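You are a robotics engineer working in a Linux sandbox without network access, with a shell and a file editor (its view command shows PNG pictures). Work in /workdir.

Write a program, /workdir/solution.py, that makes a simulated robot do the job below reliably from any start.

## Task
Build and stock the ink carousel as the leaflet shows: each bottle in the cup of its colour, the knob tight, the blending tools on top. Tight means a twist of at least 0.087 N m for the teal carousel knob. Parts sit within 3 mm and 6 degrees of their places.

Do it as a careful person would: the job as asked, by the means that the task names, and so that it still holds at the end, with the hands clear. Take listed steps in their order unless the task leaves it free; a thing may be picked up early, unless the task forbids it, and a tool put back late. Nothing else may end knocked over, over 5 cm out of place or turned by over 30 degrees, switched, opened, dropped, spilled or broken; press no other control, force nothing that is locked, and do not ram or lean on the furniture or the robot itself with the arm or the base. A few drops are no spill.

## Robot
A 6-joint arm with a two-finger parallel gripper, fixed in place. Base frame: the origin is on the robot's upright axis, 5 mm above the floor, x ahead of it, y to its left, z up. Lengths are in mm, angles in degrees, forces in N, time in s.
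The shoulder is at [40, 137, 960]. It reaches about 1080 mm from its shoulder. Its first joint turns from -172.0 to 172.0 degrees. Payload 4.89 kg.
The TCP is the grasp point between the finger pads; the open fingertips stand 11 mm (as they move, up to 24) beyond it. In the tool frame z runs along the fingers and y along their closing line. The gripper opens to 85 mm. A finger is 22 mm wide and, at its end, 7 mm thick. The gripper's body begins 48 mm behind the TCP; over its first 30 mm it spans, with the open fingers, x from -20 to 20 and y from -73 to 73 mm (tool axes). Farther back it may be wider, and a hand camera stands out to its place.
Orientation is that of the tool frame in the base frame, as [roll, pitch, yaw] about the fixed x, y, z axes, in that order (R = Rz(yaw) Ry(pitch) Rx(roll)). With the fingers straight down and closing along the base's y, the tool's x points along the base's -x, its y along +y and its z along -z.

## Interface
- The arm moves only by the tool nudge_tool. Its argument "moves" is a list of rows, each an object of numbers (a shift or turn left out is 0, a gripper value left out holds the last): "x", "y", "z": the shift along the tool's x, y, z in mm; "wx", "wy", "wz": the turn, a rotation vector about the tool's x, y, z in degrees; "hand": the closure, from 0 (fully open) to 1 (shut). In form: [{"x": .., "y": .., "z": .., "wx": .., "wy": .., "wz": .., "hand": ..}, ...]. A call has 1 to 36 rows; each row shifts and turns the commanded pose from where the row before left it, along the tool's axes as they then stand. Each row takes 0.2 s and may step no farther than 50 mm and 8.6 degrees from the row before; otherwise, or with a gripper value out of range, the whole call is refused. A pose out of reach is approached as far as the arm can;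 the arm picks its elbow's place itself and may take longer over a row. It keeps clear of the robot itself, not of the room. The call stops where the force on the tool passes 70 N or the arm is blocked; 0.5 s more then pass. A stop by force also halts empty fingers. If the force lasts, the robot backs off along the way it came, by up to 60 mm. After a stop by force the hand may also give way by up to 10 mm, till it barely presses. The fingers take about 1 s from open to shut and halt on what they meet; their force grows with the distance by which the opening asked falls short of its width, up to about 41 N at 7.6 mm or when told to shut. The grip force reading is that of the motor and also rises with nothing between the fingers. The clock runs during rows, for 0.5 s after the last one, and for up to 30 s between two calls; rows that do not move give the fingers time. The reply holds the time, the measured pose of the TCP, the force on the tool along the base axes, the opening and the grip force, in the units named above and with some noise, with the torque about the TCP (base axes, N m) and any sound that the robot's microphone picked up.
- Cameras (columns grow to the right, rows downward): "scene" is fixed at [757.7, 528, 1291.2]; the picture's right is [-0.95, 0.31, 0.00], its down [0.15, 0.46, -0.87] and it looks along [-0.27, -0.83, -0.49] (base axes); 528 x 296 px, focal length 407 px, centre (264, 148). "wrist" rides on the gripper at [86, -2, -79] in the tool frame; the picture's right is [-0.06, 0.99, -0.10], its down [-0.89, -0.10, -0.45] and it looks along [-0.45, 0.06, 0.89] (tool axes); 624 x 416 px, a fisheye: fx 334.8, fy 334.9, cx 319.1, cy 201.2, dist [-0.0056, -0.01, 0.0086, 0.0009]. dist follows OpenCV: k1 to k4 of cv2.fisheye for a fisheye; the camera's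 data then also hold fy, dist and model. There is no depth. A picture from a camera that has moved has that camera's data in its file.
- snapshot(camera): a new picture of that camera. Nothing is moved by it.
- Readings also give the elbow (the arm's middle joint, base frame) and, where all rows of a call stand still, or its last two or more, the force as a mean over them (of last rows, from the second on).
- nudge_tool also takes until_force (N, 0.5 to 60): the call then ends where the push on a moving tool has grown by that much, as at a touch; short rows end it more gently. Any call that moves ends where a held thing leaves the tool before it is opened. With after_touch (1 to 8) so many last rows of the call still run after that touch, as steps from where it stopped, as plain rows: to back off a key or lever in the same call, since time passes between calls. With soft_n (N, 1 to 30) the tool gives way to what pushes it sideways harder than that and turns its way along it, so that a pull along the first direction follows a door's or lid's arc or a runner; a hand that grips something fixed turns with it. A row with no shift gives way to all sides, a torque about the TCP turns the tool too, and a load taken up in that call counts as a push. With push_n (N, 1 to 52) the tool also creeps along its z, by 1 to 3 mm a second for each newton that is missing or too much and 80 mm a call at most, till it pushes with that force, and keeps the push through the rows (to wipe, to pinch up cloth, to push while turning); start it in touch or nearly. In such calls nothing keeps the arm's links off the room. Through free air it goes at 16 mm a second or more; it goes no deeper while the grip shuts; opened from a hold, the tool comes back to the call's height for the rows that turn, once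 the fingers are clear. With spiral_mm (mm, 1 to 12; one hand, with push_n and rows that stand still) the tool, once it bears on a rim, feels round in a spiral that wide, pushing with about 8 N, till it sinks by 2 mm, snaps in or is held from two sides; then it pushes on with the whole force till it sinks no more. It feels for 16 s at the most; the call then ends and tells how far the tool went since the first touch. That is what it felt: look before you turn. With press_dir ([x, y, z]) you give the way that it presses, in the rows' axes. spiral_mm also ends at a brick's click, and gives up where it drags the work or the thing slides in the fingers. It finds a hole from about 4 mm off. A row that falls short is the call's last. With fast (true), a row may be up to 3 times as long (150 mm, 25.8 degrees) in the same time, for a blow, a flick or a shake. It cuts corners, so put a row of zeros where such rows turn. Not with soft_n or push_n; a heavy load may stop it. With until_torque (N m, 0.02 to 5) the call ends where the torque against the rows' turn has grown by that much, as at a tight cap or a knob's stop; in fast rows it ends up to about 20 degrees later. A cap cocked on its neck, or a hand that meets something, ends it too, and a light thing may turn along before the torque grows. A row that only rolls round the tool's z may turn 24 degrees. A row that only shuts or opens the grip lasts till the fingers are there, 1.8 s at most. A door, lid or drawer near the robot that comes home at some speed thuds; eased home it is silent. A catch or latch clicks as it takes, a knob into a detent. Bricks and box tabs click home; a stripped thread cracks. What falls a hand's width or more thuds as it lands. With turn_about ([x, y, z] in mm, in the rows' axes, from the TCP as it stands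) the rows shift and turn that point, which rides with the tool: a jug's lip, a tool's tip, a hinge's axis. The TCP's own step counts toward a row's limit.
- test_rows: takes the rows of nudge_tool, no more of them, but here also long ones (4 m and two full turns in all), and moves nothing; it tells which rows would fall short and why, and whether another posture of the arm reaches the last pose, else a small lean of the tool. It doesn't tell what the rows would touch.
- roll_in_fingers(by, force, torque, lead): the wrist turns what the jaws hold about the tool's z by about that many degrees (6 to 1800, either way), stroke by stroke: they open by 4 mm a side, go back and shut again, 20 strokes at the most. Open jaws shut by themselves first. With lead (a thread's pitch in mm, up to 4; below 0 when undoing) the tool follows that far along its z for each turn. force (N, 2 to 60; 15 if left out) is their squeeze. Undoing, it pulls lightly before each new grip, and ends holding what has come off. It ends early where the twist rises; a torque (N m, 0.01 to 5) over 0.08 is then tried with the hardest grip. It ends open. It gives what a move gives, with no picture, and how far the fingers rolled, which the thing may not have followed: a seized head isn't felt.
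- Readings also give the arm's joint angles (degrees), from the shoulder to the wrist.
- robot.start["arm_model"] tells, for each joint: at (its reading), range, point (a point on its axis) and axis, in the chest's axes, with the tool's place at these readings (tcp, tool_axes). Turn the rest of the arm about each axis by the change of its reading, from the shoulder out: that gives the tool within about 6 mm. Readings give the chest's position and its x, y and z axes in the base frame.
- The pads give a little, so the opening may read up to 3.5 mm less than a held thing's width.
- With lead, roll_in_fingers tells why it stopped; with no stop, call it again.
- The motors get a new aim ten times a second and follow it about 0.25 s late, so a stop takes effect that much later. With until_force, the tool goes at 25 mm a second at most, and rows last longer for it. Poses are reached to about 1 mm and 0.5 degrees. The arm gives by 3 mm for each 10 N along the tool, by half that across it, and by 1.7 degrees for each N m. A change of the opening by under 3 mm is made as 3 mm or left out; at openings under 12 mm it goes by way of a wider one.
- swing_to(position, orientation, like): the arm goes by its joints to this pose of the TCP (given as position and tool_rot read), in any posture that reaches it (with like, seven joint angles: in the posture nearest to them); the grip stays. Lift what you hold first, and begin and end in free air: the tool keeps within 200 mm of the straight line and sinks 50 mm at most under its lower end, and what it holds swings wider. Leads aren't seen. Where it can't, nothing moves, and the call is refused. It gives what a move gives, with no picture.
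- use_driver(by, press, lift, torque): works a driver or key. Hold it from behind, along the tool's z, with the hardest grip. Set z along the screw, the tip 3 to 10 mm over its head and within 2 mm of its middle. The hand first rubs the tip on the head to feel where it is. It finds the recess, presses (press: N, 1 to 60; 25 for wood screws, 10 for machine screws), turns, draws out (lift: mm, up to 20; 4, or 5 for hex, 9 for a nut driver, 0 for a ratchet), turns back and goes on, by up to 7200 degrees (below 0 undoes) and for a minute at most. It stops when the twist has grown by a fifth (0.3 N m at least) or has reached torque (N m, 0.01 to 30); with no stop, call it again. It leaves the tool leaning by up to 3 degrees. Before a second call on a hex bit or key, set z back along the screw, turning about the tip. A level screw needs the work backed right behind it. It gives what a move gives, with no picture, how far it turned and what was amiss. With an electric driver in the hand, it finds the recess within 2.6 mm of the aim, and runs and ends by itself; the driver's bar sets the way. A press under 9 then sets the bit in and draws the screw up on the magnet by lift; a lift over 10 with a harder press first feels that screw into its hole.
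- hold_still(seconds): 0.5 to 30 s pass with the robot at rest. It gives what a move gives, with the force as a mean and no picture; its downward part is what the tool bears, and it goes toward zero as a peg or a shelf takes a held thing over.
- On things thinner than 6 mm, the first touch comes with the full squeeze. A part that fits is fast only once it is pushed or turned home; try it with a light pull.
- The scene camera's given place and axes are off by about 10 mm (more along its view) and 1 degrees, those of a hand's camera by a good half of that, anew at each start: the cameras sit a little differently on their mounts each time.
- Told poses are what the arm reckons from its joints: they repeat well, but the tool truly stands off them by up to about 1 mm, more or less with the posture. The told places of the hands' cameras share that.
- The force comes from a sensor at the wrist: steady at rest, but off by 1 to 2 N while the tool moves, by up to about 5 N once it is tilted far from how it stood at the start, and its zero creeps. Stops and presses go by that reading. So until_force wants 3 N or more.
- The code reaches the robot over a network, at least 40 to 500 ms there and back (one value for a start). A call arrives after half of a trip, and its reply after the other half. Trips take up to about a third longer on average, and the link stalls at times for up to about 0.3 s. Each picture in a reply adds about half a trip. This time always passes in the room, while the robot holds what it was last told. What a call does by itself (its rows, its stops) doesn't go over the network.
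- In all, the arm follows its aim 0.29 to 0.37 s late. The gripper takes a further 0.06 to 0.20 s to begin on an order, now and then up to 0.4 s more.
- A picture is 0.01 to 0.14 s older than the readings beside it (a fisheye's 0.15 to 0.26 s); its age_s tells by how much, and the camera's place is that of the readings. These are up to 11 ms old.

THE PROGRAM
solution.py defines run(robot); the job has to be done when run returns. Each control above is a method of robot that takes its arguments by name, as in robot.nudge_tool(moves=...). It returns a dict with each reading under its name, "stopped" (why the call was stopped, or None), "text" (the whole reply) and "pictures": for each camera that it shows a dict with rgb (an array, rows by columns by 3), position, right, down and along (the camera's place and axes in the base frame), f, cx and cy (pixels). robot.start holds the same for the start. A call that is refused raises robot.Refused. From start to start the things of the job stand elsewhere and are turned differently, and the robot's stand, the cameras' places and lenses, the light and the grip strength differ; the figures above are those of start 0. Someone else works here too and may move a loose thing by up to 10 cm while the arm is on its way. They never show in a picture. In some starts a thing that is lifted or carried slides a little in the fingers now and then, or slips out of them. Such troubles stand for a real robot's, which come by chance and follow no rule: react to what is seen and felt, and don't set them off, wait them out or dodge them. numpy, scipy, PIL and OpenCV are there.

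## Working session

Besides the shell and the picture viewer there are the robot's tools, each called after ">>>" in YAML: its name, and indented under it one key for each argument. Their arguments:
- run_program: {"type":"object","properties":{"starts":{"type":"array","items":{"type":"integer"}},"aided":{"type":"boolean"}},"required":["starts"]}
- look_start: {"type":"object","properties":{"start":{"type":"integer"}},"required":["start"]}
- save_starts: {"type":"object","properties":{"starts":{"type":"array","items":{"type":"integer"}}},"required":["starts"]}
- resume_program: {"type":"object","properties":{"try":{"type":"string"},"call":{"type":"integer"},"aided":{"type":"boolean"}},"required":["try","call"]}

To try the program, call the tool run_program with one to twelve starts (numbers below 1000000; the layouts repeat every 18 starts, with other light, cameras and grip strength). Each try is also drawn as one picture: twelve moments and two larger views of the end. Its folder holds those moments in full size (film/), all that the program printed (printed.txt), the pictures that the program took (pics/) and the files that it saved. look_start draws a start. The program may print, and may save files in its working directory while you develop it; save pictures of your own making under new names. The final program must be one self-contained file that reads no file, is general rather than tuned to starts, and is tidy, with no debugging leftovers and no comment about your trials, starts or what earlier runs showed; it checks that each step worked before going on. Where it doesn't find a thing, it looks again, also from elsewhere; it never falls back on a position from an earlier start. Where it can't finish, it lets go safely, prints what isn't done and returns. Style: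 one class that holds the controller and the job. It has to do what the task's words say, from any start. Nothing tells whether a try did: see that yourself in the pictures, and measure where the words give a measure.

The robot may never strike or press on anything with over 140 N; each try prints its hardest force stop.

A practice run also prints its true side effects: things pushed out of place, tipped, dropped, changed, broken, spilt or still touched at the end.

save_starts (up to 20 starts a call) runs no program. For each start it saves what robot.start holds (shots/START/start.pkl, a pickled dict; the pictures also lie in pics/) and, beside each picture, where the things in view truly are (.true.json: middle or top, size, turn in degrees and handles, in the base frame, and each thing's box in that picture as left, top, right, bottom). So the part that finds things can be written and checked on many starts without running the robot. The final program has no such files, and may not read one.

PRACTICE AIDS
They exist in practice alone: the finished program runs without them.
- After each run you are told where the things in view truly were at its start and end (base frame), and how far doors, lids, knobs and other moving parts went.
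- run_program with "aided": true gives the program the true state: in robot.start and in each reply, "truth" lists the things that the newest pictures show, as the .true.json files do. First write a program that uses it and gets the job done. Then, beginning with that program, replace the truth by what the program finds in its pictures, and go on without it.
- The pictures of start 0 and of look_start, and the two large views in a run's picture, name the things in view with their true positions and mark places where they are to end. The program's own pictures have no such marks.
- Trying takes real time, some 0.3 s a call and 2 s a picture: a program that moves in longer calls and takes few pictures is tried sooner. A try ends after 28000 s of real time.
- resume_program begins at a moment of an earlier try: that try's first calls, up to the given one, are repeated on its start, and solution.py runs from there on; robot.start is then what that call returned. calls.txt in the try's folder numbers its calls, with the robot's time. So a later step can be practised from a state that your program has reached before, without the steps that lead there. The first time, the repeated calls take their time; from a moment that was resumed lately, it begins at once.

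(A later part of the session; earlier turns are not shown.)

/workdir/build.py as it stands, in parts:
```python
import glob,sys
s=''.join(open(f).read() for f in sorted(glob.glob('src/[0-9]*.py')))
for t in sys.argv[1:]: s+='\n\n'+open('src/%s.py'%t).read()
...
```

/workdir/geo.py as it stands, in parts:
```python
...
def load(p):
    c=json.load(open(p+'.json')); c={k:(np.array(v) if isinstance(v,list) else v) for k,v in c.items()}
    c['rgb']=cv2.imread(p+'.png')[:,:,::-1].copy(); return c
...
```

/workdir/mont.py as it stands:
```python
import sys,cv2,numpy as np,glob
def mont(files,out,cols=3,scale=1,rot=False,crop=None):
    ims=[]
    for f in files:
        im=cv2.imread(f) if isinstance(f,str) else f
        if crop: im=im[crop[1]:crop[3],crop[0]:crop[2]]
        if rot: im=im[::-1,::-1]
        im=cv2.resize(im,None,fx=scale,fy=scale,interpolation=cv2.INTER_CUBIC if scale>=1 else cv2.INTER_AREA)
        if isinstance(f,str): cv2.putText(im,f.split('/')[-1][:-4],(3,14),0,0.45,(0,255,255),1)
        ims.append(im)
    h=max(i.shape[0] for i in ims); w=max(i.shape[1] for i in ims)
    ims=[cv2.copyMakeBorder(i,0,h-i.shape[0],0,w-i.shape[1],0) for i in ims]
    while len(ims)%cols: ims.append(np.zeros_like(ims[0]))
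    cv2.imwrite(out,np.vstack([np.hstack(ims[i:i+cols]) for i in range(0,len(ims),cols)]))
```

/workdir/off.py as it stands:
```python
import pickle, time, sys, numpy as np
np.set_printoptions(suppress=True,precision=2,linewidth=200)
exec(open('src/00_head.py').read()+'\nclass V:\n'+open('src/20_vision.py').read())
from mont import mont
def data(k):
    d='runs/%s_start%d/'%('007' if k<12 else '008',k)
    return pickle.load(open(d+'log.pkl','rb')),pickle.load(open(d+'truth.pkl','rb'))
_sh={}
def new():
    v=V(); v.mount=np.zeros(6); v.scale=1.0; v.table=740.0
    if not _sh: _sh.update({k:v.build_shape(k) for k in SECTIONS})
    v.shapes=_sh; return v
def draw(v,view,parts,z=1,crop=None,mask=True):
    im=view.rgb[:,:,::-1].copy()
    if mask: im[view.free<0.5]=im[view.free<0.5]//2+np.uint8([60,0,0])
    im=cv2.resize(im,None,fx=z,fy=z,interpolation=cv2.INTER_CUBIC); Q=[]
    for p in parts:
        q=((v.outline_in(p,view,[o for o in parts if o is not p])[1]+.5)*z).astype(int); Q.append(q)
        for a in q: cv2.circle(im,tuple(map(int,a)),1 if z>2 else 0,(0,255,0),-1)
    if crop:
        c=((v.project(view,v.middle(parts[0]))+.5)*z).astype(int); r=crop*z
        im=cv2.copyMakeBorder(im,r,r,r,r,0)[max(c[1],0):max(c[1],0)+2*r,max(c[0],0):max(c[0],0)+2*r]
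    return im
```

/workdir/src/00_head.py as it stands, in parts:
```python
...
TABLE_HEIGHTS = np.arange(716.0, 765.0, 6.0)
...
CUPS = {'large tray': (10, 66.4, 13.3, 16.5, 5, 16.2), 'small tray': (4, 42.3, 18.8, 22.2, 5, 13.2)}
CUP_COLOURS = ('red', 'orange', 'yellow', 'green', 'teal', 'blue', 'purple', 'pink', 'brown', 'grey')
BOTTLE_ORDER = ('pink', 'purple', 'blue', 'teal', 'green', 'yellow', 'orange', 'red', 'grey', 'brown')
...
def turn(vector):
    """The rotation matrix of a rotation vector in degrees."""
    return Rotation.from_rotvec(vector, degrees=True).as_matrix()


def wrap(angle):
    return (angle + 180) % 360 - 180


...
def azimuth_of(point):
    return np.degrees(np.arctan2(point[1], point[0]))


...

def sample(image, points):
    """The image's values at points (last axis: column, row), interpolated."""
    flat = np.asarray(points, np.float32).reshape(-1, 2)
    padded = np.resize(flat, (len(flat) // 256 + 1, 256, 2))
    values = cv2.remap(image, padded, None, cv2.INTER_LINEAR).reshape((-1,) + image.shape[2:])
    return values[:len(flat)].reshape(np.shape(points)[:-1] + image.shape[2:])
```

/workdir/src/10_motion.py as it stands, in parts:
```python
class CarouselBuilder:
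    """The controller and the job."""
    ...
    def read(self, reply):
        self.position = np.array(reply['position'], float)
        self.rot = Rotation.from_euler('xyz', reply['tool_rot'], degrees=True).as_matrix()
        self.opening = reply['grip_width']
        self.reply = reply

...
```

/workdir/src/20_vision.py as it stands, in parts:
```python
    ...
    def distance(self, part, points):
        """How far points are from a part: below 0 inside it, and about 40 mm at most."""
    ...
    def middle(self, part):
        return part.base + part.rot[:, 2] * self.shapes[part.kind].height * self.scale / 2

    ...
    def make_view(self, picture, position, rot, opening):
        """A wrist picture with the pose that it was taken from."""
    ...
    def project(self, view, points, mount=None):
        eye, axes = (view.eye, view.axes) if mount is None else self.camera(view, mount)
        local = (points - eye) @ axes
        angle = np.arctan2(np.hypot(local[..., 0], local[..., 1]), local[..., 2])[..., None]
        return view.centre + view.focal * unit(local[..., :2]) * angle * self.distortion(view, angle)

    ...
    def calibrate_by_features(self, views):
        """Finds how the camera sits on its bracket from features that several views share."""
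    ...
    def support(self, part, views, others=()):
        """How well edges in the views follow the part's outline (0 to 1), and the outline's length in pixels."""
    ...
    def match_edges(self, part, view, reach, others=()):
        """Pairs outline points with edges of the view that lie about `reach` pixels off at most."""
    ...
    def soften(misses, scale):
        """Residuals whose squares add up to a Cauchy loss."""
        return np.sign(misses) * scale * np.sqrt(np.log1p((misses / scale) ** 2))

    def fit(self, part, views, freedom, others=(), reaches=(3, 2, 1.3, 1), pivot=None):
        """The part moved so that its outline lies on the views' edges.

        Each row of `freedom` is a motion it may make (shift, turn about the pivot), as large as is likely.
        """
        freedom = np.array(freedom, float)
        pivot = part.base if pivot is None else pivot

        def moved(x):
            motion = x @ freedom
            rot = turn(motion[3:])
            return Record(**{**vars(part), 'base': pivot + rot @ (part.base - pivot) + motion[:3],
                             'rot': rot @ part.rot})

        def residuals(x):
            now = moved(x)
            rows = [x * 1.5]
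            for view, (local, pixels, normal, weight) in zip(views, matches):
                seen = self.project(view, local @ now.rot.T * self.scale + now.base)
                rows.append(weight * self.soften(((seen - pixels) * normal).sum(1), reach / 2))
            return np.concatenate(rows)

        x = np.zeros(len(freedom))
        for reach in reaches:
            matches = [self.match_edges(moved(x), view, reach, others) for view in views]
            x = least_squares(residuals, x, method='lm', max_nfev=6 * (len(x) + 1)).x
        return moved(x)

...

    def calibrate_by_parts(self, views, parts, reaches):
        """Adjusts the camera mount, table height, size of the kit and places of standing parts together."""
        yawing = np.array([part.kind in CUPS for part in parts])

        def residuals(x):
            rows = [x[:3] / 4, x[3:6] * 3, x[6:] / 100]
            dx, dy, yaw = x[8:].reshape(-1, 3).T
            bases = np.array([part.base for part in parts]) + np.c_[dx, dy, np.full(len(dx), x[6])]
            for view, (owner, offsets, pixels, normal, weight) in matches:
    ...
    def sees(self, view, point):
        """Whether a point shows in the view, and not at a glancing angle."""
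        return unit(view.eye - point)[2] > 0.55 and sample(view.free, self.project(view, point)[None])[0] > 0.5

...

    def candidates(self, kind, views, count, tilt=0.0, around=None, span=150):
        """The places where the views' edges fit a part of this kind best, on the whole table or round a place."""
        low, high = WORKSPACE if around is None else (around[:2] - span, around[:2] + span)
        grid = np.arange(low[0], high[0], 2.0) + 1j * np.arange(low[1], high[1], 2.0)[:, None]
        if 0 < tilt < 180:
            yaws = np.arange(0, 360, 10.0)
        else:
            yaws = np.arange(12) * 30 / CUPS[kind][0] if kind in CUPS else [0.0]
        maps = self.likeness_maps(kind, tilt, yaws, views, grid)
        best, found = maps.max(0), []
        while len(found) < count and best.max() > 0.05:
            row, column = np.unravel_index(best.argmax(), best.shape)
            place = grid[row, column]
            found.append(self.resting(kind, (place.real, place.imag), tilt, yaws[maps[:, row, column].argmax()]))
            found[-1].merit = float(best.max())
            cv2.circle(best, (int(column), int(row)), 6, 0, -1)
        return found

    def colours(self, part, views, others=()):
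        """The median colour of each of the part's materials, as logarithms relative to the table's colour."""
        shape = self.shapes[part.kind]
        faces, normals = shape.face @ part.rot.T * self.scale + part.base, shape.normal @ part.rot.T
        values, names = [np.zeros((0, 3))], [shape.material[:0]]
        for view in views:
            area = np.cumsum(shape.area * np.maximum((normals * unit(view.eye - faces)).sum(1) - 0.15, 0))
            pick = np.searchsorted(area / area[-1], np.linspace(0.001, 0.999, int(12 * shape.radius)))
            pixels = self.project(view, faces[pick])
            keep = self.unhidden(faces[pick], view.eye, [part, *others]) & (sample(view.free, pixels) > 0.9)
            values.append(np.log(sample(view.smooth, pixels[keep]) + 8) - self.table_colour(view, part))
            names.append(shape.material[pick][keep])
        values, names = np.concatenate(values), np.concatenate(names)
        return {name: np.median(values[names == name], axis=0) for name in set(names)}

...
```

>>> run_program:
  starts: [19,20,21,25,27,28,31,32]
  aided: true

```text
start 19: the program ran to its end; ended at 44 s after 36 calls; force stops 0; side effects: none; picture: runs/017_start19/film.png
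truly, at the start (base frame, mm): carousel foot middle [511.0, -488.0, 832.0], turned -131.0 degrees; large carousel tray middle [145.0, -703.0, 766.0], turned -114.0 degrees; black spacer tube middle [224.0, -802.0, 778.0], turned 14.0 degrees; small carousel tray middle [281.0, -596.0, 762.0], turned -110.0 degrees; brass glide ring middle [536.0, -164.0, 752.0], turned -30.0 degrees; brass glide ring middle [457.0, -312.0, 752.0], turned -137.0 degrees; sealed red ink bottle middle [648.0, -66.0, 783.0], turned 2.0 degrees; sealed orange ink bottle middle [716.0, -444.0, 783.0], turned -66.0 degrees; sealed yellow ink bottle middle [546.0, -221.0, 783.0], turned 167.0 degrees; sealed green ink bottle middle [483.0, -256.0, 783.0], turned -179.0 degrees; sealed teal ink bottle middle [598.0, -280.0, 783.0], turned 25.0 degrees; sealed blue ink bottle middle [318.0, -765.0, 783.0], turned 147.0 degrees; sealed purple ink bottle middle [638.0, -562.0, 783.0], turned 39.0 degrees; sealed pink ink bottle middle [369.0, -381.0, 783.0], turned 44.0 degrees; sealed brown ink bottle middle [286.0, -805.0, 783.0], turned 146.0 degrees; sealed grey ink bottle middle [752.0, -66.0, 783.0], turned 66.0 degrees
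truly, at the end (base frame, mm): carousel foot middle [511.0, -488.0, 832.0], turned -131.0 degrees; large carousel tray middle [145.0, -703.0, 766.0], turned -114.0 degrees; black spacer tube middle [224.0, -802.0, 778.0], turned 14.0 degrees; small carousel tray middle [281.0, -596.0, 762.0], turned -110.0 degrees; brass glide ring middle [536.0, -164.0, 752.0], turned -30.0 degrees; brass glide ring middle [457.0, -312.0, 752.0], turned -137.0 degrees; sealed red ink bottle middle [648.0, -66.0, 783.0], turned 2.0 degrees; sealed orange ink bottle middle [716.0, -444.0, 783.0], turned -66.0 degrees; sealed yellow ink bottle middle [546.0, -221.0, 783.0], turned 167.0 degrees; sealed green ink bottle middle [483.0, -256.0, 783.0], turned -179.0 degrees; sealed teal ink bottle middle [598.0, -280.0, 783.0], turned 25.0 degrees; sealed blue ink bottle middle [318.0, -765.0, 783.0], turned 147.0 degrees; sealed purple ink bottle middle [638.0, -562.0, 783.0], turned 39.0 degrees; sealed pink ink bottle middle [369.0, -381.0, 783.0], turned 44.0 degrees; sealed brown ink bottle middle [286.0, -805.0, 783.0], turned 146.0 degrees; sealed grey ink bottle middle [752.0, -66.0, 783.0], turned 66.0 degrees

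start 20: the program ran to its end; ended at 38 s after 36 calls; force stops 0; side effects: none; picture: runs/017_start20/film.png
truly, at the start (base frame, mm): carousel foot middle [353.0, -559.0, 826.0], turned -132.0 degrees; large carousel tray middle [-10.0, -736.0, 761.0], turned -121.0 degrees; black spacer tube middle [451.0, -683.0, 774.0], turned 48.0 degrees; small carousel tray middle [156.0, -701.0, 757.0], turned -50.0 degrees; brass glide ring middle [390.0, -402.0, 748.0], turned 53.0 degrees; brass glide ring middle [499.0, -457.0, 748.0], turned 134.0 degrees; sealed red ink bottle middle [441.0, -342.0, 778.0], turned -12.0 degrees; sealed orange ink bottle middle [166.0, -507.0, 778.0], turned 152.0 degrees; sealed yellow ink bottle middle [147.0, -867.0, 778.0], turned 42.0 degrees; sealed green ink bottle middle [672.0, -281.0, 778.0], turned 22.0 degrees; sealed teal ink bottle middle [605.0, -500.0, 778.0], turned 22.0 degrees; sealed blue ink bottle middle [664.0, -466.0, 778.0], turned -142.0 degrees; sealed purple ink bottle middle [635.0, -640.0, 778.0], turned -78.0 degrees; sealed pink ink bottle middle [475.0, -529.0, 778.0], turned 96.0 degrees; sealed brown ink bottle middle [351.0, -771.0, 778.0], turned -142.0 degrees; sealed grey ink bottle middle [-11.0, -879.0, 778.0], turned 151.0 degrees
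truly, at the end (base frame, mm): carousel foot middle [353.0, -559.0, 826.0], turned -132.0 degrees; large carousel tray middle [-10.0, -736.0, 761.0], turned -121.0 degrees; black spacer tube middle [451.0, -683.0, 774.0], turned 48.0 degrees; small carousel tray middle [156.0, -701.0, 757.0], turned -50.0 degrees; brass glide ring middle [390.0, -402.0, 748.0], turned 53.0 degrees; brass glide ring middle [499.0, -457.0, 748.0], turned 134.0 degrees; sealed red ink bottle middle [441.0, -342.0, 778.0], turned -12.0 degrees; sealed orange ink bottle middle [166.0, -507.0, 778.0], turned 152.0 degrees; sealed yellow ink bottle middle [147.0, -867.0, 778.0], turned 42.0 degrees; sealed green ink bottle middle [672.0, -281.0, 778.0], turned 22.0 degrees; sealed teal ink bottle middle [605.0, -500.0, 778.0], turned 22.0 degrees; sealed blue ink bottle middle [664.0, -466.0, 778.0], turned -142.0 degrees; sealed purple ink bottle middle [635.0, -640.0, 778.0], turned -78.0 degrees; sealed pink ink bottle middle [475.0, -529.0, 778.0], turned 96.0 degrees; sealed brown ink bottle middle [351.0, -771.0, 778.0], turned -142.0 degrees; sealed grey ink bottle middle [-11.0, -879.0, 778.0], turned 151.0 degrees

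start 21: the program ran to its end; ended at 50 s after 36 calls; force stops 0; side effects: none; picture: runs/017_start21/film.png
truly, at the start (base frame, mm): carousel foot middle [209.0, -607.0, 831.0], turned -151.0 degrees; large carousel tray middle [-15.0, -639.0, 765.0], turned -151.0 degrees; black spacer tube middle [392.0, -680.0, 777.0], turned 3.0 degrees; small carousel tray middle [-165.0, -736.0, 761.0], turned 137.0 degrees; brass glide ring middle [342.0, -345.0, 752.0], turned -60.0 degrees; brass glide ring middle [561.0, -494.0, 752.0], turned -61.0 degrees; sealed red ink bottle middle [365.0, -593.0, 782.0], turned -65.0 degrees; sealed orange ink bottle middle [37.0, -787.0, 782.0], turned -166.0 degrees; sealed yellow ink bottle middle [69.0, -952.0, 782.0], turned 167.0 degrees; sealed green ink bottle middle [274.0, -695.0, 782.0], turned 36.0 degrees; sealed teal ink bottle middle [250.0, -742.0, 782.0], turned -40.0 degrees; sealed blue ink bottle middle [484.0, -312.0, 782.0], turned -75.0 degrees; sealed purple ink bottle middle [104.0, -477.0, 782.0], turned -163.0 degrees; sealed pink ink bottle middle [146.0, -780.0, 782.0], turned 61.0 degrees; sealed brown ink bottle middle [374.0, -409.0, 782.0], turned 145.0 degrees; sealed grey ink bottle middle [193.0, -408.0, 782.0], turned -14.0 degrees
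truly, at the end (base frame, mm): carousel foot middle [209.0, -607.0, 831.0], turned -151.0 degrees; large carousel tray middle [-15.0, -639.0, 765.0], turned -151.0 degrees; black spacer tube middle [392.0, -680.0, 777.0], turned 3.0 degrees; small carousel tray middle [-165.0, -736.0, 761.0], turned 137.0 degrees; brass glide ring middle [342.0, -345.0, 752.0], turned -60.0 degrees; brass glide ring middle [561.0, -494.0, 752.0], turned -61.0 degrees; sealed red ink bottle middle [365.0, -593.0, 782.0], turned -65.0 degrees; sealed orange ink bottle middle [37.0, -787.0, 782.0], turned -166.0 degrees; sealed yellow ink bottle middle [69.0, -952.0, 782.0], turned 167.0 degrees; sealed green ink bottle middle [274.0, -695.0, 782.0], turned 36.0 degrees; sealed teal ink bottle middle [250.0, -742.0, 782.0], turned -40.0 degrees; sealed blue ink bottle middle [484.0, -312.0, 782.0], turned -75.0 degrees; sealed purple ink bottle middle [104.0, -477.0, 782.0], turned -163.0 degrees; sealed pink ink bottle middle [146.0, -780.0, 782.0], turned 61.0 degrees; sealed brown ink bottle middle [374.0, -409.0, 782.0], turned 145.0 degrees; sealed grey ink bottle middle [193.0, -408.0, 782.0], turned -14.0 degrees

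start 25: the program ran to its end; ended at 39 s after 36 calls; force stops 0; side effects: none; picture: runs/017_start25/film.png
truly, at the start (base frame, mm): carousel foot middle [375.0, -582.0, 830.0], turned -134.0 degrees; large carousel tray middle [11.0, -774.0, 764.0], turned -128.0 degrees; black spacer tube middle [414.0, -673.0, 777.0], turned 161.0 degrees; small carousel tray middle [162.0, -625.0, 760.0], turned -128.0 degrees; brass glide ring middle [584.0, -439.0, 751.0], turned 154.0 degrees; brass glide ring middle [281.0, -436.0, 751.0], turned -119.0 degrees; sealed red ink bottle middle [187.0, -928.0, 782.0], turned -64.0 degrees; sealed orange ink bottle middle [643.0, -567.0, 782.0], turned 67.0 degrees; sealed yellow ink bottle middle [611.0, -602.0, 782.0], turned 26.0 degrees; sealed green ink bottle middle [580.0, -313.0, 782.0], turned 119.0 degrees; sealed teal ink bottle middle [469.0, -459.0, 782.0], turned 57.0 degrees; sealed blue ink bottle middle [790.0, -317.0, 782.0], turned -64.0 degrees; sealed purple ink bottle middle [571.0, -365.0, 782.0], turned 101.0 degrees; sealed pink ink bottle middle [313.0, -512.0, 782.0], turned 174.0 degrees; sealed brown ink bottle middle [360.0, -717.0, 782.0], turned 61.0 degrees; sealed grey ink bottle middle [686.0, -500.0, 782.0], turned -59.0 degrees
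truly, at the end (base frame, mm): carousel foot middle [375.0, -582.0, 830.0], turned -134.0 degrees; large carousel tray middle [11.0, -774.0, 764.0], turned -128.0 degrees; black spacer tube middle [414.0, -673.0, 777.0], turned 161.0 degrees; small carousel tray middle [162.0, -625.0, 760.0], turned -128.0 degrees; brass glide ring middle [584.0, -439.0, 751.0], turned 154.0 degrees; brass glide ring middle [281.0, -436.0, 751.0], turned -119.0 degrees; sealed red ink bottle middle [187.0, -928.0, 782.0], turned -64.0 degrees; sealed orange ink bottle middle [643.0, -567.0, 782.0], turned 67.0 degrees; sealed yellow ink bottle middle [611.0, -602.0, 782.0], turned 26.0 degrees; sealed green ink bottle middle [580.0, -313.0, 782.0], turned 119.0 degrees; sealed teal ink bottle middle [469.0, -459.0, 782.0], turned 57.0 degrees; sealed blue ink bottle middle [790.0, -317.0, 782.0], turned -64.0 degrees; sealed purple ink bottle middle [571.0, -365.0, 782.0], turned 101.0 degrees; sealed pink ink bottle middle [313.0, -512.0, 782.0], turned 174.0 degrees; sealed brown ink bottle middle [360.0, -717.0, 782.0], turned 61.0 degrees; sealed grey ink bottle middle [686.0, -500.0, 782.0], turned -59.0 degrees

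start 27: the program ran to its end; ended at 42 s after 36 calls; force stops 0; side effects: none; picture: runs/017_start27/film.png
truly, at the start (base frame, mm): carousel foot middle [355.0, -672.0, 828.0], turned -131.0 degrees; large carousel tray middle [174.0, -743.0, 763.0], turned -118.0 degrees; black spacer tube middle [247.0, -842.0, 775.0], turned -96.0 degrees; small carousel tray middle [37.0, -863.0, 759.0], turned 124.0 degrees; brass glide ring middle [584.0, -255.0, 750.0], turned 156.0 degrees; brass glide ring middle [558.0, -440.0, 750.0], turned -43.0 degrees; sealed red ink bottle middle [372.0, -902.0, 780.0], turned -65.0 degrees; sealed orange ink bottle middle [103.0, -982.0, 780.0], turned -98.0 degrees; sealed yellow ink bottle middle [177.0, -910.0, 780.0], turned 38.0 degrees; sealed green ink bottle middle [292.0, -802.0, 780.0], turned -27.0 degrees; sealed teal ink bottle middle [565.0, -384.0, 780.0], turned -122.0 degrees; sealed blue ink bottle middle [371.0, -798.0, 780.0], turned 158.0 degrees; sealed purple ink bottle middle [206.0, -979.0, 780.0], turned -117.0 degrees; sealed pink ink bottle middle [668.0, -543.0, 780.0], turned 52.0 degrees; sealed brown ink bottle middle [719.0, -430.0, 780.0], turned 36.0 degrees; sealed grey ink bottle middle [571.0, -509.0, 780.0], turned 5.0 degrees
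truly, at the end (base frame, mm): carousel foot middle [355.0, -672.0, 828.0], turned -131.0 degrees; large carousel tray middle [174.0, -743.0, 763.0], turned -118.0 degrees; black spacer tube middle [247.0, -842.0, 775.0], turned -96.0 degrees; small carousel tray middle [37.0, -863.0, 759.0], turned 124.0 degrees; brass glide ring middle [584.0, -255.0, 750.0], turned 156.0 degrees; brass glide ring middle [558.0, -440.0, 750.0], turned -43.0 degrees; sealed red ink bottle middle [372.0, -902.0, 780.0], turned -65.0 degrees; sealed orange ink bottle middle [103.0, -982.0, 780.0], turned -98.0 degrees; sealed yellow ink bottle middle [177.0, -910.0, 780.0], turned 38.0 degrees; sealed green ink bottle middle [292.0, -802.0, 780.0], turned -27.0 degrees; sealed teal ink bottle middle [565.0, -384.0, 780.0], turned -122.0 degrees; sealed blue ink bottle middle [371.0, -798.0, 780.0], turned 158.0 degrees; sealed purple ink bottle middle [206.0, -979.0, 780.0], turned -117.0 degrees; sealed pink ink bottle middle [668.0, -543.0, 780.0], turned 52.0 degrees; sealed brown ink bottle middle [719.0, -430.0, 780.0], turned 36.0 degrees; sealed grey ink bottle middle [571.0, -509.0, 780.0], turned 5.0 degrees

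start 28: the program ran to its end; ended at 50 s after 36 calls; force stops 0; side effects: none; picture: runs/017_start28/film.png
truly, at the start (base frame, mm): carousel foot middle [376.0, -564.0, 824.0], turned -140.0 degrees; large carousel tray middle [182.0, -666.0, 753.0], turned -135.0 degrees; black spacer tube middle [335.0, -926.0, 766.0], turned 129.0 degrees; small carousel tray middle [3.0, -778.0, 749.0], turned -126.0 degrees; brass glide ring middle [704.0, -409.0, 739.0], turned 178.0 degrees; brass glide ring middle [285.0, -478.0, 739.0], turned -138.0 degrees; sealed red ink bottle middle [515.0, -514.0, 772.0], turned -151.0 degrees; sealed orange ink bottle middle [584.0, -366.0, 772.0], turned -35.0 degrees; sealed yellow ink bottle middle [447.0, -661.0, 772.0], turned 99.0 degrees; sealed green ink bottle middle [253.0, -913.0, 772.0], turned 41.0 degrees; sealed teal ink bottle middle [239.0, -514.0, 772.0], turned 90.0 degrees; sealed blue ink bottle middle [317.0, -402.0, 772.0], turned -31.0 degrees; sealed purple ink bottle middle [135.0, -988.0, 772.0], turned -97.0 degrees; sealed pink ink bottle middle [566.0, -215.0, 772.0], turned 67.0 degrees; sealed brown ink bottle middle [493.0, -552.0, 772.0], turned -136.0 degrees; sealed grey ink bottle middle [283.0, -776.0, 772.0], turned 150.0 degrees
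truly, at the end (base frame, mm): carousel foot middle [376.0, -564.0, 824.0], turned -140.0 degrees; large carousel tray middle [182.0, -666.0, 753.0], turned -135.0 degrees; black spacer tube middle [335.0, -926.0, 766.0], turned 129.0 degrees; small carousel tray middle [3.0, -778.0, 749.0], turned -126.0 degrees; brass glide ring middle [704.0, -409.0, 739.0], turned 178.0 degrees; brass glide ring middle [285.0, -478.0, 739.0], turned -138.0 degrees; sealed red ink bottle middle [515.0, -514.0, 772.0], turned -151.0 degrees; sealed orange ink bottle middle [584.0, -366.0, 772.0], turned -35.0 degrees; sealed yellow ink bottle middle [447.0, -661.0, 772.0], turned 99.0 degrees; sealed green ink bottle middle [253.0, -913.0, 772.0], turned 41.0 degrees; sealed teal ink bottle middle [239.0, -514.0, 772.0], turned 90.0 degrees; sealed blue ink bottle middle [317.0, -402.0, 772.0], turned -31.0 degrees; sealed purple ink bottle middle [135.0, -988.0, 772.0], turned -97.0 degrees; sealed pink ink bottle middle [566.0, -215.0, 772.0], turned 67.0 degrees; sealed brown ink bottle middle [493.0, -552.0, 772.0], turned -136.0 degrees; sealed grey ink bottle middle [283.0, -776.0, 772.0], turned 150.0 degrees

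start 31: the program ran to its end; ended at 38 s after 36 calls; force stops 0; side effects: none; picture: runs/017_start31/film.png
truly, at the start (base frame, mm): carousel foot middle [433.0, -639.0, 829.0], turned -138.0 degrees; large carousel tray middle [255.0, -697.0, 763.0], turned -166.0 degrees; black spacer tube middle [186.0, -974.0, 775.0], turned 114.0 degrees; small carousel tray middle [53.0, -828.0, 759.0], turned 147.0 degrees; brass glide ring middle [599.0, -477.0, 749.0], turned -26.0 degrees; brass glide ring middle [644.0, -653.0, 749.0], turned -71.0 degrees; sealed red ink bottle middle [714.0, -604.0, 780.0], turned -5.0 degrees; sealed orange ink bottle middle [298.0, -905.0, 780.0], turned 92.0 degrees; sealed yellow ink bottle middle [329.0, -509.0, 780.0], turned -108.0 degrees; sealed green ink bottle middle [493.0, -541.0, 780.0], turned 47.0 degrees; sealed teal ink bottle middle [85.0, -956.0, 780.0], turned -122.0 degrees; sealed blue ink bottle middle [274.0, -860.0, 780.0], turned -133.0 degrees; sealed purple ink bottle middle [487.0, -461.0, 780.0], turned 138.0 degrees; sealed pink ink bottle middle [787.0, -661.0, 780.0], turned 125.0 degrees; sealed brown ink bottle middle [395.0, -481.0, 780.0], turned -69.0 degrees; sealed grey ink bottle middle [642.0, -575.0, 780.0], turned 106.0 degrees
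truly, at the end (base frame, mm): carousel foot middle [433.0, -639.0, 829.0], turned -138.0 degrees; large carousel tray middle [255.0, -697.0, 763.0], turned -166.0 degrees; black spacer tube middle [186.0, -974.0, 775.0], turned 114.0 degrees; small carousel tray middle [53.0, -828.0, 759.0], turned 147.0 degrees; brass glide ring middle [599.0, -477.0, 749.0], turned -26.0 degrees; brass glide ring middle [644.0, -653.0, 749.0], turned -71.0 degrees; sealed red ink bottle middle [714.0, -604.0, 780.0], turned -5.0 degrees; sealed orange ink bottle middle [298.0, -905.0, 780.0], turned 92.0 degrees; sealed yellow ink bottle middle [329.0, -509.0, 780.0], turned -108.0 degrees; sealed green ink bottle middle [493.0, -541.0, 780.0], turned 47.0 degrees; sealed teal ink bottle middle [85.0, -956.0, 780.0], turned -122.0 degrees; sealed blue ink bottle middle [274.0, -860.0, 780.0], turned -133.0 degrees; sealed purple ink bottle middle [487.0, -461.0, 780.0], turned 138.0 degrees; sealed pink ink bottle middle [787.0, -661.0, 780.0], turned 125.0 degrees; sealed brown ink bottle middle [395.0, -481.0, 780.0], turned -69.0 degrees; sealed grey ink bottle middle [642.0, -575.0, 780.0], turned 106.0 degrees

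start 32: the program ran to its end; ended at 38 s after 36 calls; force stops 0; side effects: none; picture: runs/017_start32/film.png
truly, at the start (base frame, mm): carousel foot middle [208.0, -508.0, 824.0], turned 91.0 degrees; large carousel tray middle [78.0, -691.0, 758.0], turned -128.0 degrees; black spacer tube middle [34.0, -950.0, 770.0], turned -47.0 degrees; small carousel tray middle [-92.0, -819.0, 754.0], turned -155.0 degrees; brass glide ring middle [686.0, -347.0, 745.0], turned -52.0 degrees; brass glide ring middle [696.0, -593.0, 745.0], turned 79.0 degrees; sealed red ink bottle middle [573.0, -465.0, 775.0], turned -167.0 degrees; sealed orange ink bottle middle [473.0, -369.0, 775.0], turned 164.0 degrees; sealed yellow ink bottle middle [676.0, -670.0, 775.0], turned 28.0 degrees; sealed green ink bottle middle [128.0, -821.0, 775.0], turned -111.0 degrees; sealed teal ink bottle middle [529.0, -407.0, 775.0], turned -116.0 degrees; sealed blue ink bottle middle [341.0, -615.0, 775.0], turned -11.0 degrees; sealed purple ink bottle middle [500.0, -316.0, 775.0], turned 51.0 degrees; sealed pink ink bottle middle [294.0, -798.0, 775.0], turned -128.0 degrees; sealed brown ink bottle middle [433.0, -688.0, 775.0], turned 84.0 degrees; sealed grey ink bottle middle [308.0, -410.0, 775.0], turned -16.0 degrees
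truly, at the end (base frame, mm): carousel foot middle [208.0, -508.0, 824.0], turned 91.0 degrees; large carousel tray middle [78.0, -691.0, 758.0], turned -128.0 degrees; black spacer tube middle [34.0, -950.0, 770.0], turned -47.0 degrees; small carousel tray middle [-92.0, -819.0, 754.0], turned -155.0 degrees; brass glide ring middle [686.0, -347.0, 745.0], turned -52.0 degrees; brass glide ring middle [696.0, -593.0, 745.0], turned 79.0 degrees; sealed red ink bottle middle [573.0, -465.0, 775.0], turned -167.0 degrees; sealed orange ink bottle middle [473.0, -369.0, 775.0], turned 164.0 degrees; sealed yellow ink bottle middle [676.0, -670.0, 775.0], turned 28.0 degrees; sealed green ink bottle middle [128.0, -821.0, 775.0], turned -111.0 degrees; sealed teal ink bottle middle [529.0, -407.0, 775.0], turned -116.0 degrees; sealed blue ink bottle middle [341.0, -615.0, 775.0], turned -11.0 degrees; sealed purple ink bottle middle [500.0, -316.0, 775.0], turned 51.0 degrees; sealed pink ink bottle middle [294.0, -798.0, 775.0], turned -128.0 degrees; sealed brown ink bottle middle [433.0, -688.0, 775.0], turned 84.0 degrees; sealed grey ink bottle middle [308.0, -410.0, 775.0], turned -16.0 degrees
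```

```bash
cd /workdir; cut -c1-170 runs/017_start21/log.txt | head -12; cat >> src/30_survey.py <<'EOF'
    def overlaps(self, part, others):
        """Whether a part would take up room that another has."""
        shape = self.shapes[part.kind]
        points = shape.face[::5] @ part.rot.T * self.scale + part.base
        for other in others:
            apart = np.linalg.norm((self.middle(part) - self.middle(other))[:2])
            if apart < self.shapes[other.kind].radius * self.scale or (
                    apart < 200 and self.distance(other, points).min() < -2.5):
                return True
        return False

    def coloured_right(self, part, views, others=()):
        """Whether the part's place shows the colour of its chief material."""
        material, centre, spread = LOOKS[part.kind]
        seen = self.colours(part, views, others).get(material)
        return seen is not None and np.linalg.norm((seen - centre) / spread) < 1

    def find(self, kind, views, count, others, tilt=0.0, around=None):
        """Up to `count` parts of a kind that the views show apart from the others, the surest first."""
        found = []
        for guess in self.candidates(kind, views, count + 8, others, tilt, around):
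            showing = [view for view in views if self.sees(view, guess.base)]
            if showing and not self.overlaps(guess, others):
                freedom = self.on_table(4.0, yaw=kind in CUPS or 0 < tilt < 180)
                part = self.fit([guess], showing, freedom, others, reaches=(2, 1.3, 1))[0]
                part.merit = self.support(part, showing, others)[0]
                if part.merit > LEAST_SUPPORT and self.coloured_right(part, showing, others):
                    found.append(part)
        chosen = []
        for part in sorted(found, key=lambda p: -p.merit):
            if len(chosen) < count and not self.overlaps(part, chosen):
                chosen.append(part)
        return chosen

    def measure_table(self, views):
        """Finds the table's height and the kit's size from the tall parts, which look much alike at any size."""
        trials = []
        for self.table in TABLE_HEIGHTS:
            parts = []
            for kind, count in (('spacer', 1), ('tool', 3), ('bottle', 7)):
                parts += self.candidates(kind, views, count, parts)
            trials.append((sum(part.merit for part in parts), self.table, parts))
        _, self.table, parts = max(trials, key=lambda trial: trial[0])
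        self.calibrate_by_parts(views, parts, (3, 2, 1.3))

    def find_all(self, views):
        """Adds the parts that aren't known yet; tells whether the kit is complete."""
        for kind, count in KIT.items():
            wanted = count - len(self.of_kind(kind))
            if wanted:
                self.parts += self.find(kind, views, wanted, self.parts)
        return len(self.parts) == sum(KIT.values())

    def of_kind(self, kind):
        return [part for part in self.parts if part.kind == kind]

EOF
python - <<'EOF'
h=open('src/00_head.py').read()
h=h.replace("CUP_COLOURS =","""KIT = {'foot': 1, 'large tray': 1, 'small tray': 1, 'spacer': 1, 'tool': 4, 'bottle': 10, 'ring': 2, 'knob': 1}
LEAST_SUPPORT = 0.3
# Colours are logarithms against the table's: lightness, red against green, yellow against blue.
# For each kind: its chief material, that material's usual colour, and how far it may stray.
LOOKS = {'foot': ('dark', (0, 0, 0), (9, 9, 9)),
         'large tray': ('white', (0, 0, 0), (9, 9, 9)),
         'small tray': ('white', (0, 0, 0), (9, 9, 9)),
         'spacer': ('black', (0, 0, 0), (9, 9, 9)),
         'tool': ('wood', (0, 0, 0), (9, 9, 9)),
         'bottle': ('black', (0, 0, 0), (9, 9, 9)),
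         'ring': ('brass', (0, 0, 0), (9, 9, 9)),
         'knob': ('teal', (0, -0.8, -0.4), (9, 0.7, 0.7))}
CUP_COLOURS =""")
open('src/00_head.py','w').write(h)
s=open('src/20_vision.py').read()
a=s.index("    def fit("); b=s.index("    def calibrate_by_parts(")
s=s[:a]+'''    def fit(self, group, views, freedom, others=(), reaches=(3, 2, 1.3, 1), pivot=None):
        """Copies of a group of parts, moved as one so that their outlines lie on the views' edges.

        Each row of `freedom` is a motion they may make (shift, turn about the pivot), as large as is likely.
        """
        pivot = self.middle(group[0]) if pivot is None else pivot

        def moved(x):
            motion = x @ freedom
            rot = turn(motion[3:])
            return [placed(part, pivot + rot @ (part.base - pivot) + motion[:3], rot @ part.rot) for part in group]

        def residuals(x):
            now, rows = moved(x), [x * 1.5]
            for i, view, (local, pixels, normal, weight) in matches:
                seen = self.project(view, local @ now[i].rot.T * self.scale + now[i].base)
                rows.append(weight * self.soften(((seen - pixels) * normal).sum(1), reach / 2))
            return np.concatenate(rows)

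        x = np.zeros(len(freedom))
        for reach in reaches:
            parts = moved(x)
            matches = [(i, view, self.match_edges(part, view, reach, [*parts[:i], *parts[i + 1:], *others]))
                       for i, part in enumerate(parts) for view in views]
            x = least_squares(residuals, x, method='lm', max_nfev=6 * (len(x) + 1)).x
        return moved(x)

    @staticmethod
    def on_table(shift=10.0, yaw=False, rise=0.0):
        """The motions of a part that stays on its support, whose height may be in doubt by `rise`."""
        freedom = np.diag([shift, shift, rise, 0, 0, shift * yaw])
        return freedom[freedom.any(1)]

'''+s[b:]
s=s.replace("def candidates(self, kind, views, count, tilt=0.0, around=None, span=150):","def candidates(self, kind, views, count, others, tilt=0.0, around=None, span=170):")
s=s.replace("""        best, found = maps.max(0), []
""","""        best, found = maps.max(0), []
        for other in others:
            best[abs(grid - complex(*self.middle(other)[:2])) < self.shapes[other.kind].radius * self.scale + 5] = 0
""")
s=s.replace("""        return {name: np.median(values[names == name], axis=0) for name in set(names)}""","""        values = values @ np.array([[1 / 3, 1, 0.5], [1 / 3, -1, 0.5], [1 / 3, 0, -1]])
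        return {name: np.median(values[names == name], axis=0) for name in set(names)}""")
s=s.replace('''"""The median colour of each of the part's materials, as logarithms relative to the table's colour."""''','''"""The median colour of each of the part's materials."""''')
open('src/20_vision.py','w').write(s)
h=open('src/00_head.py').read()
h=h.replace("def sample(",'''def placed(part, base, rot=None):
    """A copy of a part at another pose."""
    return Record(**{**vars(part), 'base': base, 'rot': part.rot if rot is None else rot})


def sample(''')
open('src/00_head.py','w').write(h)
o=open('off.py').read()
o=o.replace("exec(open('src/00_head.py').read()+'\\nclass V:\\n'+open('src/20_vision.py').read())","import glob\nexec(''.join(open(f).read() for f in sorted(glob.glob('src/[0-9]*.py'))))")
o=o.replace("'007' if k<12 else '008'","'007' if k<12 else '008' if k<18 else '017'").replace("v=V();","v=CarouselBuilder.__new__(CarouselBuilder); v.parts=[]; v.held=None;")
open('off.py','w').write(o)
EOF
cat > t4.py <<'EOF'
from off import *
for k in map(int,sys.argv[1:]):
    L,T=data(k); v=new(); views=[v.make_view(c,c['p'],c['R'],c['w']) for c in L]; t0=time.time()
    v.calibrate_by_features(views); m0=v.mount.copy()
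    if k<18: views=views[:11]
    Z=np.mean([t['foot_top_z'][0] for t in T]); s=(T[0]['size'][2]+T[0]['size'][0]+T[1]['size'][0])/(172+136+170)
    v.measure_table(views); z1,s1=v.table,v.scale
    ok=v.find_all(views); v.calibrate_by_parts(views,v.parts,(1.3,1))
    E=np.array([min((p.base[:2]-t['centre'][:2] for p in v.parts if p.kind.split()[0] in t['name']),key=np.linalg.norm) for t in T])
    print(k,ok,'dm',v.mount-m0,'dz %.1f %.1f ds %.3f %.3f'%(z1-Z,v.table-Z,s1-s,v.scale-s),'err',E.mean(0),abs(E).max().round(1),'minmerit',[round(float(min(p.merit for p in v.of_kind(q))),2) for q in KIT if v.of_kind(q)],round(time.time()-t0),flush=True)
    for p in v.parts: p.cols=v.colours(p,[w for w in views if v.sees(w,p.base)],[o for o in v.parts if o is not p])
    pickle.dump((v.mount,v.table,v.scale,v.parts),open('v/inv%d.pkl'%k,'wb'))
EOF
export OMP_NUM_THREADS=1 OPENBLAS_NUM_THREADS=1; python t4.py 19 20 21 25 0 12 4 6 > /tmp/a 2>&1 & python t4.py 27 28 31 32 16 5 8 11 > /tmp/b 2>&1; wait; cat /tmp/a /tmp/b
```

```text
[ 422.1 -430.1 1065. ] [-63.6, 13.8, 0.0, 83.9, 87.7, 90.1, -0.3] -63.6 -0.3 209 [ 105.  -91. 1373.] [111.0, -88.0, 1373.0]
[ 425.5 -436.6 1085.4] [-65.5, 6.7, 0.0, 92.2, 101.7, 85.7, -54.3] -65.5 -54.4 250 [  81.  -45. 1382.] [87.0, -41.9, 1381.9]
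[ 266.5 -548.4 1085.3] [-81.9, 8.9, 0.0, 90.1, 103.6, 91.6, 16.8] -81.9 16.8 239 [  69.  -65. 1380.] [76.1, -64.2, 1379.8]
[ 293.2 -534.2 1085.7] [-81.4, 8.5, 0.0, 90.2, 101.7, 86.1, -54.5] -81.4 -54.5 240 [  69.  -62. 1380.] [75.9, -61.1, 1380.0]
[ 110.8 -600.2 1084.6] [-97.7, 10.9, 0.0, 87.9, 103.6, 90.9, 16.2] -97.6 16.2 228 [  49.  -80. 1377.] [55.9, -81.0, 1376.9]
[  84.5 -601.  1064.9] [-99.3, 19.3, 0.0, 76.7, 86.5, 93.1, -16.8] -99.3 -16.8 176 [  37. -139. 1361.] [43.8, -139.9, 1361.0]
[ 108.6 -811.5 1054.8] [-92.0, 38.0, 0.0, 57.8, 110.8, 103.6, -138.9] -92.0 -138.9 101 [  51. -262. 1295.] [58.0, -262.1, 1294.9]
[ 204.2 -792.6 1055.3] [-85.2, 37.0, 0.0, 59.2, 110.9, 103.6, -138.8] -85.2 -138.8 106 [  81. -255. 1299.] [88.0, -254.0, 1299.9]
[ 294.9 -764.5 1054.8] [-78.5, 36.0, 0.0, 61.0, 111.9, 103.4, -138.6] -78.5 -138.6 113 [ 110. -245. 1304.] [116.9, -242.9, 1303.9]
[ 382.9 -723.3 1055.7] [-71.6, 34.8, 0.0, 62.8, 112.6, 103.4, -138.6] -71.6 -138.6 120 [ 136. -230. 1309.] [143.0, -228.0, 1309.3]
[ 465.2 -674.2 1054.5] [-64.6, 34.2, 0.0, 63.9, 112.7, 103.7, -138.2] -64.6 -138.1 124 [ 162. -215. 1312.] [168.9, -212.1, 1312.1]
[ 540.5 -615.1 1055.1] [-57.6, 33.3, 0.0, 65.2, 113.1, 103.8, -137.9] -57.6 -138.0 129 [ 185. -197. 1315.] [190.8, -193.3, 1315.0]
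19 True dm [-0.96  1.85 -1.26  0.19  0.12  0.  ] dz 0.2 -1.0 ds -0.015 -0.006 err [1.21 0.3 ] 2.0 minmerit [0.77, 0.72, 0.79, 0.85, 0.73, 0.67, 0.83, 0.91] 46
20 True dm [ 0.09 -0.24  0.19 -0.    0.    0.04] dz -0.1 -0.6 ds -0.021 -0.010 err [ 0.22 -0.24] 0.8 minmerit [0.77, 0.67, 0.77, 0.86, 0.65, 0.5, 0.84, 0.89] 42
21 True dm [-0.47  0.64 -1.2   0.01  0.11 -0.03] dz 1.1 0.6 ds -0.024 -0.010 err [-0.81 -0.67] 1.3 minmerit [0.77, 0.65, 0.74, 0.85, 0.66, 0.62, 0.79, 0.91] 56
25 True dm [-0.32  0.29 -0.53  0.    0.04  0.01] dz 0.1 -0.5 ds -0.015 -0.008 err [0.37 0.09] 0.8 minmerit [0.79, 0.71, 0.78, 0.88, 0.71, 0.69, 0.82, 0.91] 51
0 True dm [ 0.07 -3.22  2.53  0.   -0.02 -0.03] dz -1.2 -2.8 ds -0.018 -0.010 err [-1.19  1.75] 3.3 minmerit [0.82, 0.7, 0.78, 0.86, 0.68, 0.65, 0.82, 0.91] 45
12 True dm [ 0.38 -0.25  1.26  0.06 -0.05 -0.  ] dz 0.2 -1.1 ds -0.027 -0.011 err [1.45 0.52] 1.9 minmerit [0.75, 0.63, 0.76, 0.75, 0.64, 0.5, 0.75, 0.88] 52
4 True dm [ 0.74  0.84 -1.05 -0.03  0.02 -0.09] dz 0.5 -0.5 ds -0.020 -0.010 err [1.11 0.93] 2.0 minmerit [0.75, 0.7, 0.77, 0.81, 0.67, 0.52, 0.81, 0.91] 48
6 True dm [-1.66 -0.75  0.96  0.03 -0.08  0.15] dz -1.7 -1.7 ds -0.022 -0.010 err [-1.59 -0.37] 2.4 minmerit [0.78, 0.68, 0.77, 0.86, 0.7, 0.6, 0.79, 0.9] 54
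27 True dm [ 0.37  0.43  0.05  0.09 -0.05  0.03] dz -0.6 -0.6 ds -0.019 -0.010 err [0.08 0.87] 1.5 minmerit [0.75, 0.67, 0.78, 0.78, 0.57, 0.59, 0.79, 0.91] 44
28 True dm [ 0.57  0.22  0.19  0.07 -0.09  0.08] dz 0.1 0.1 ds -0.017 -0.009 err [0.03 0.62] 1.2 minmerit [0.8, 0.74, 0.79, 0.87, 0.74, 0.64, 0.82, 0.93] 44
31 True dm [-1.52  1.23 -2.56  0.01  0.15 -0.03] dz -0.1 -0.9 ds -0.024 -0.011 err [-0.08 -0.76] 1.7 minmerit [0.77, 0.67, 0.76, 0.84, 0.66, 0.6, 0.8, 0.91] 48
32 True dm [-0.1   1.22 -0.41  0.14  0.02  0.03] dz 0.2 -0.6 ds -0.025 -0.013 err [0.96 0.3 ] 1.7 minmerit [0.76, 0.65, 0.76, 0.82, 0.67, 0.59, 0.79, 0.92] 50
16 True dm [ 5.18  3.46 -2.6   0.06  0.15 -0.4 ] dz 2.9 2.3 ds -0.018 -0.007 err [4.53 4.46] 7.8 minmerit [0.77, 0.66, 0.71, 0.86, 0.72, 0.64, 0.79, 0.89] 48
5 True dm [-1.32 -0.07 -0.13  0.01 -0.05  0.1 ] dz 0.8 -0.0 ds -0.033 -0.011 err [-1.07 -0.76] 2.0 minmerit [0.66, 0.66, 0.75, 0.83, 0.62, 0.45, 0.76, 0.87] 50
8 False dm [ 1.34 -1.6   1.18  0.02  0.05 -0.09] dz 0.4 -1.2 ds -0.019 -0.013 err [ 1.65 14.4 ] 207.1 minmerit [0.8, 0.67, 0.77, 0.84, 0.68, 0.68, 0.77, 0.89] 47
11 False dm [ 0.79 -0.37  1.08  0.06 -0.   -0.01] dz 0.1 -0.9 ds -0.017 -0.010 err [ 5.58 21.24] 177.9 minmerit [0.76, 0.68, 0.78, 0.86, 0.69, 0.68, 0.78, 0.89] 48
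```

```bash
cd /workdir && cat > t5.py <<'EOF'
from off import *
ks=[19,20,21,25,27,28,31,32,0,12,4,6,16,5,8,11]
acc={}
for k in ks:
    L,T=data(k); m,z,s,P=pickle.load(open('v/inv%d.pkl'%k,'rb'))
    for t in T:
        p=min((p for p in P if p.kind.split()[0] in t['name']),key=lambda p:np.linalg.norm(p.base[:2]-t['centre'][:2]))
        if np.linalg.norm(p.base[:2]-t['centre'][:2])>12:
            v=new(); v.mount,v.table,v.scale=m,z,s; W=[v.make_view(c,c['p'],c['R'],c['w']) for c in L[:11]]
            print(k,'missing',t['name'],t['centre'],np.hypot(*t['centre'][:2]),[int(v.sees(w,np.array(t['centre']))) for w in W]); continue
        if p.kind=='bottle': acc.setdefault('b '+t['name'].split()[1],[]).append(p.cols['shoulder'])
    for p in P:
        for n,c in p.cols.items():
            if n in ('ink','shoulder','bore') or (p.kind=='large tray' and 'cup' in n): continue
            acc.setdefault(p.kind+' '+n[:3],[]).append(c)
        if p.kind=='large tray':
            C=np.array([p.cols['cup %d'%i] for i in range(10)]); ty=[t for t in T if 'large' in t['name']][0]['yaw']
            r=int(round(wrap(ty-90.5-azimuth_of(p.rot[:,0]))/36))
            for i,n in enumerate(CUP_COLOURS): acc.setdefault('c '+n,[]).append(C[(r+i)%10])
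for n in sorted(acc):
    a=np.array(acc[n]); print(n.ljust(16),a.mean(0),a.std(0),a.min(0),a.max(0))
EOF
cat > t6.py <<'EOF'
from off import *
for k in (20,28,31):
  for g in (1,1.6,2.2):
    L,T=data(k); v=new(); v.mount,v.table,v.scale,v.parts=pickle.load(open('v/inv%d.pkl'%k,'rb'))
    W=[v.make_view(c,c['p'],c['R'],c['w']) for c in L]
    for w in W: w.smooth=cv2.GaussianBlur((w.rgb.astype(np.float32)/255)**g*255,(0,0),0.7)
    Z=np.mean([t['foot_top_z'][0] for t in T]); s=(T[0]['size'][2]+T[0]['size'][0]+T[1]['size'][0])/(172+136+170)
    v.calibrate_by_parts(W,v.parts,(1.3,1)); a=v.table-Z,v.scale-s
    v.calibrate_by_parts(W,v.parts[:3],(1.3,1))
    print(k,g,'dz %.1f ds %.4f'%a,'big only dz %.1f ds %.4f'%(v.table-Z,v.scale-s))
EOF
export OMP_NUM_THREADS=1 OPENBLAS_NUM_THREADS=1; python t5.py & python t6.py >/tmp/b; wait; cat /tmp/b
```

```text
8 missing sealed brown ink bottle [527.0, -895.0, 769.0] 1038.6308295058452 [0, 0, 0, 1, 1, 0, 0, 0, 0, 0, 0]
11 missing sealed pink ink bottle [585.0, -849.0, 778.0] 1031.031522311515 [0, 1, 1, 0, 0, 0, 0, 0, 1, 0, 0]
11 missing sealed grey ink bottle [526.0, -827.0, 778.0] 980.1045862559771 [1, 1, 1, 0, 0, 0, 0, 0, 1, 0, 0]
b blue           [-0.3  -0.19 -0.45] [0.08 0.02 0.05] [-0.45 -0.23 -0.53] [-0.16 -0.16 -0.39]
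b brown          [-0.45  0.23  0.33] [0.1  0.03 0.04] [-0.6   0.18  0.27] [-0.27  0.28  0.42]
b green          [-0.36 -0.31  0.26] [0.08 0.04 0.03] [-0.5  -0.4   0.21] [-0.19 -0.27  0.32]
b grey           [-0.16  0.03  0.04] [0.09 0.01 0.01] [-0.29  0.02  0.02] [-0.    0.05  0.06]
b orange         [-0.28  0.4   0.68] [0.08 0.05 0.09] [-0.39  0.32  0.57] [-0.1   0.48  0.89]
b pink           [-0.08  0.45  0.03] [0.09 0.06 0.02] [-0.23  0.33 -0.  ] [0.11 0.55 0.08]
b purple         [-0.31  0.27 -0.29] [0.11 0.03 0.03] [-0.45  0.23 -0.34] [-0.12  0.35 -0.24]
b red            [-0.39  0.64  0.36] [0.08 0.07 0.06] [-0.49  0.55  0.27] [-0.18  0.78  0.48]
b teal           [-0.29 -0.52 -0.25] [0.09 0.06 0.03] [-0.46 -0.66 -0.32] [-0.05 -0.42 -0.21]
b yellow         [-0.16  0.1   0.75] [0.11 0.02 0.1 ] [-0.3   0.04  0.56] [0.09 0.14 0.98]
bottle bla       [-0.97  0.03  0.04] [0.11 0.02 0.02] [-1.2  -0.01 -0.01] [-0.69  0.11  0.1 ]
bottle nec       [-0.25  0.05  0.07] [0.11 0.07 0.07] [-0.51 -0.12 -0.08] [-0.03  0.19  0.28]
c blue           [-0.54 -0.17 -0.51] [0.1  0.03 0.05] [-0.67 -0.2  -0.6 ] [-0.29 -0.11 -0.45]
c brown          [-0.69  0.24  0.3 ] [0.1  0.03 0.04] [-0.91  0.18  0.24] [-0.51  0.28  0.37]
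c green          [-0.6  -0.35  0.29] [0.09 0.04 0.03] [-0.76 -0.43  0.23] [-0.4  -0.29  0.35]
c grey           [-0.38  0.04  0.05] [0.1  0.01 0.01] [-0.54  0.02  0.02] [-0.21  0.06  0.08]
c orange         [-0.45  0.44  0.61] [0.13 0.04 0.09] [-0.65  0.38  0.5 ] [-0.18  0.51  0.77]
c pink           [-0.27  0.5   0.02] [0.09 0.05 0.03] [-0.4   0.41 -0.02] [-0.09  0.57  0.06]
c purple         [-0.52  0.27 -0.34] [0.09 0.03 0.03] [-0.66  0.22 -0.39] [-0.29  0.34 -0.28]
c red            [-0.58  0.66  0.37] [0.11 0.06 0.06] [-0.78  0.54  0.29] [-0.37  0.76  0.49]
c teal           [-0.53 -0.5  -0.24] [0.1  0.06 0.04] [-0.67 -0.61 -0.33] [-0.27 -0.39 -0.17]
c yellow         [-0.36  0.12  0.74] [0.11 0.02 0.09] [-0.52  0.08  0.63] [-0.08  0.15  0.92]
foot dar         [-0.81  0.03  0.02] [0.07 0.01 0.01] [-0.95  0.02  0.  ] [-0.68  0.04  0.04]
foot ste         [-0.57  0.01  0.01] [0.12 0.01 0.01] [-0.85 -0.   -0.01] [-0.38  0.02  0.03]
knob tea         [-0.45 -0.58 -0.32] [0.05 0.05 0.04] [-0.55 -0.71 -0.42] [-0.36 -0.48 -0.26]
large tray whi   [-0.05  0.04  0.06] [0.08 0.01 0.01] [-0.19  0.03  0.04] [0.08 0.06 0.08]
ring bra         [-0.38  0.22  0.87] [0.15 0.04 0.12] [-0.59  0.14  0.62] [0.01 0.31 1.13]
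small tray cup   [-0.56  0.03  0.06] [0.09 0.01 0.02] [-0.79  0.02  0.02] [-0.33  0.06  0.09]
small tray whi   [0.02 0.03 0.06] [0.08 0.01 0.01] [-0.09  0.01  0.04] [0.18 0.05 0.08]
spacer bla       [-0.95  0.01 -0.  ] [0.1  0.01 0.01] [-1.1  -0.01 -0.03] [-0.68  0.02  0.03]
tool foa         [-0.44  0.1   0.19] [0.1  0.02 0.03] [-0.69  0.06  0.12] [-0.2   0.16  0.28]
tool woo         [-0.23  0.22  0.53] [0.07 0.03 0.06] [-0.37  0.15  0.42] [-0.06  0.29  0.65]
20 1 dz -0.6 ds -0.0099 big only dz -0.6 ds -0.0085
20 1.6 dz -0.8 ds -0.0081 big only dz -0.7 ds -0.0074
20 2.2 dz -0.9 ds -0.0069 big only dz -0.9 ds -0.0066
28 1 dz 0.1 ds -0.0087 big only dz 0.3 ds -0.0082
28 1.6 dz 0.1 ds -0.0077 big only dz 0.4 ds -0.0075
28 2.2 dz 0.0 ds -0.0066 big only dz 0.2 ds -0.0068
31 1 dz -0.9 ds -0.0107 big only dz -0.7 ds -0.0100
31 1.6 dz -0.9 ds -0.0089 big only dz -0.8 ds -0.0085
31 2.2 dz -1.1 ds -0.0073 big only dz -0.8 ds -0.0075
```

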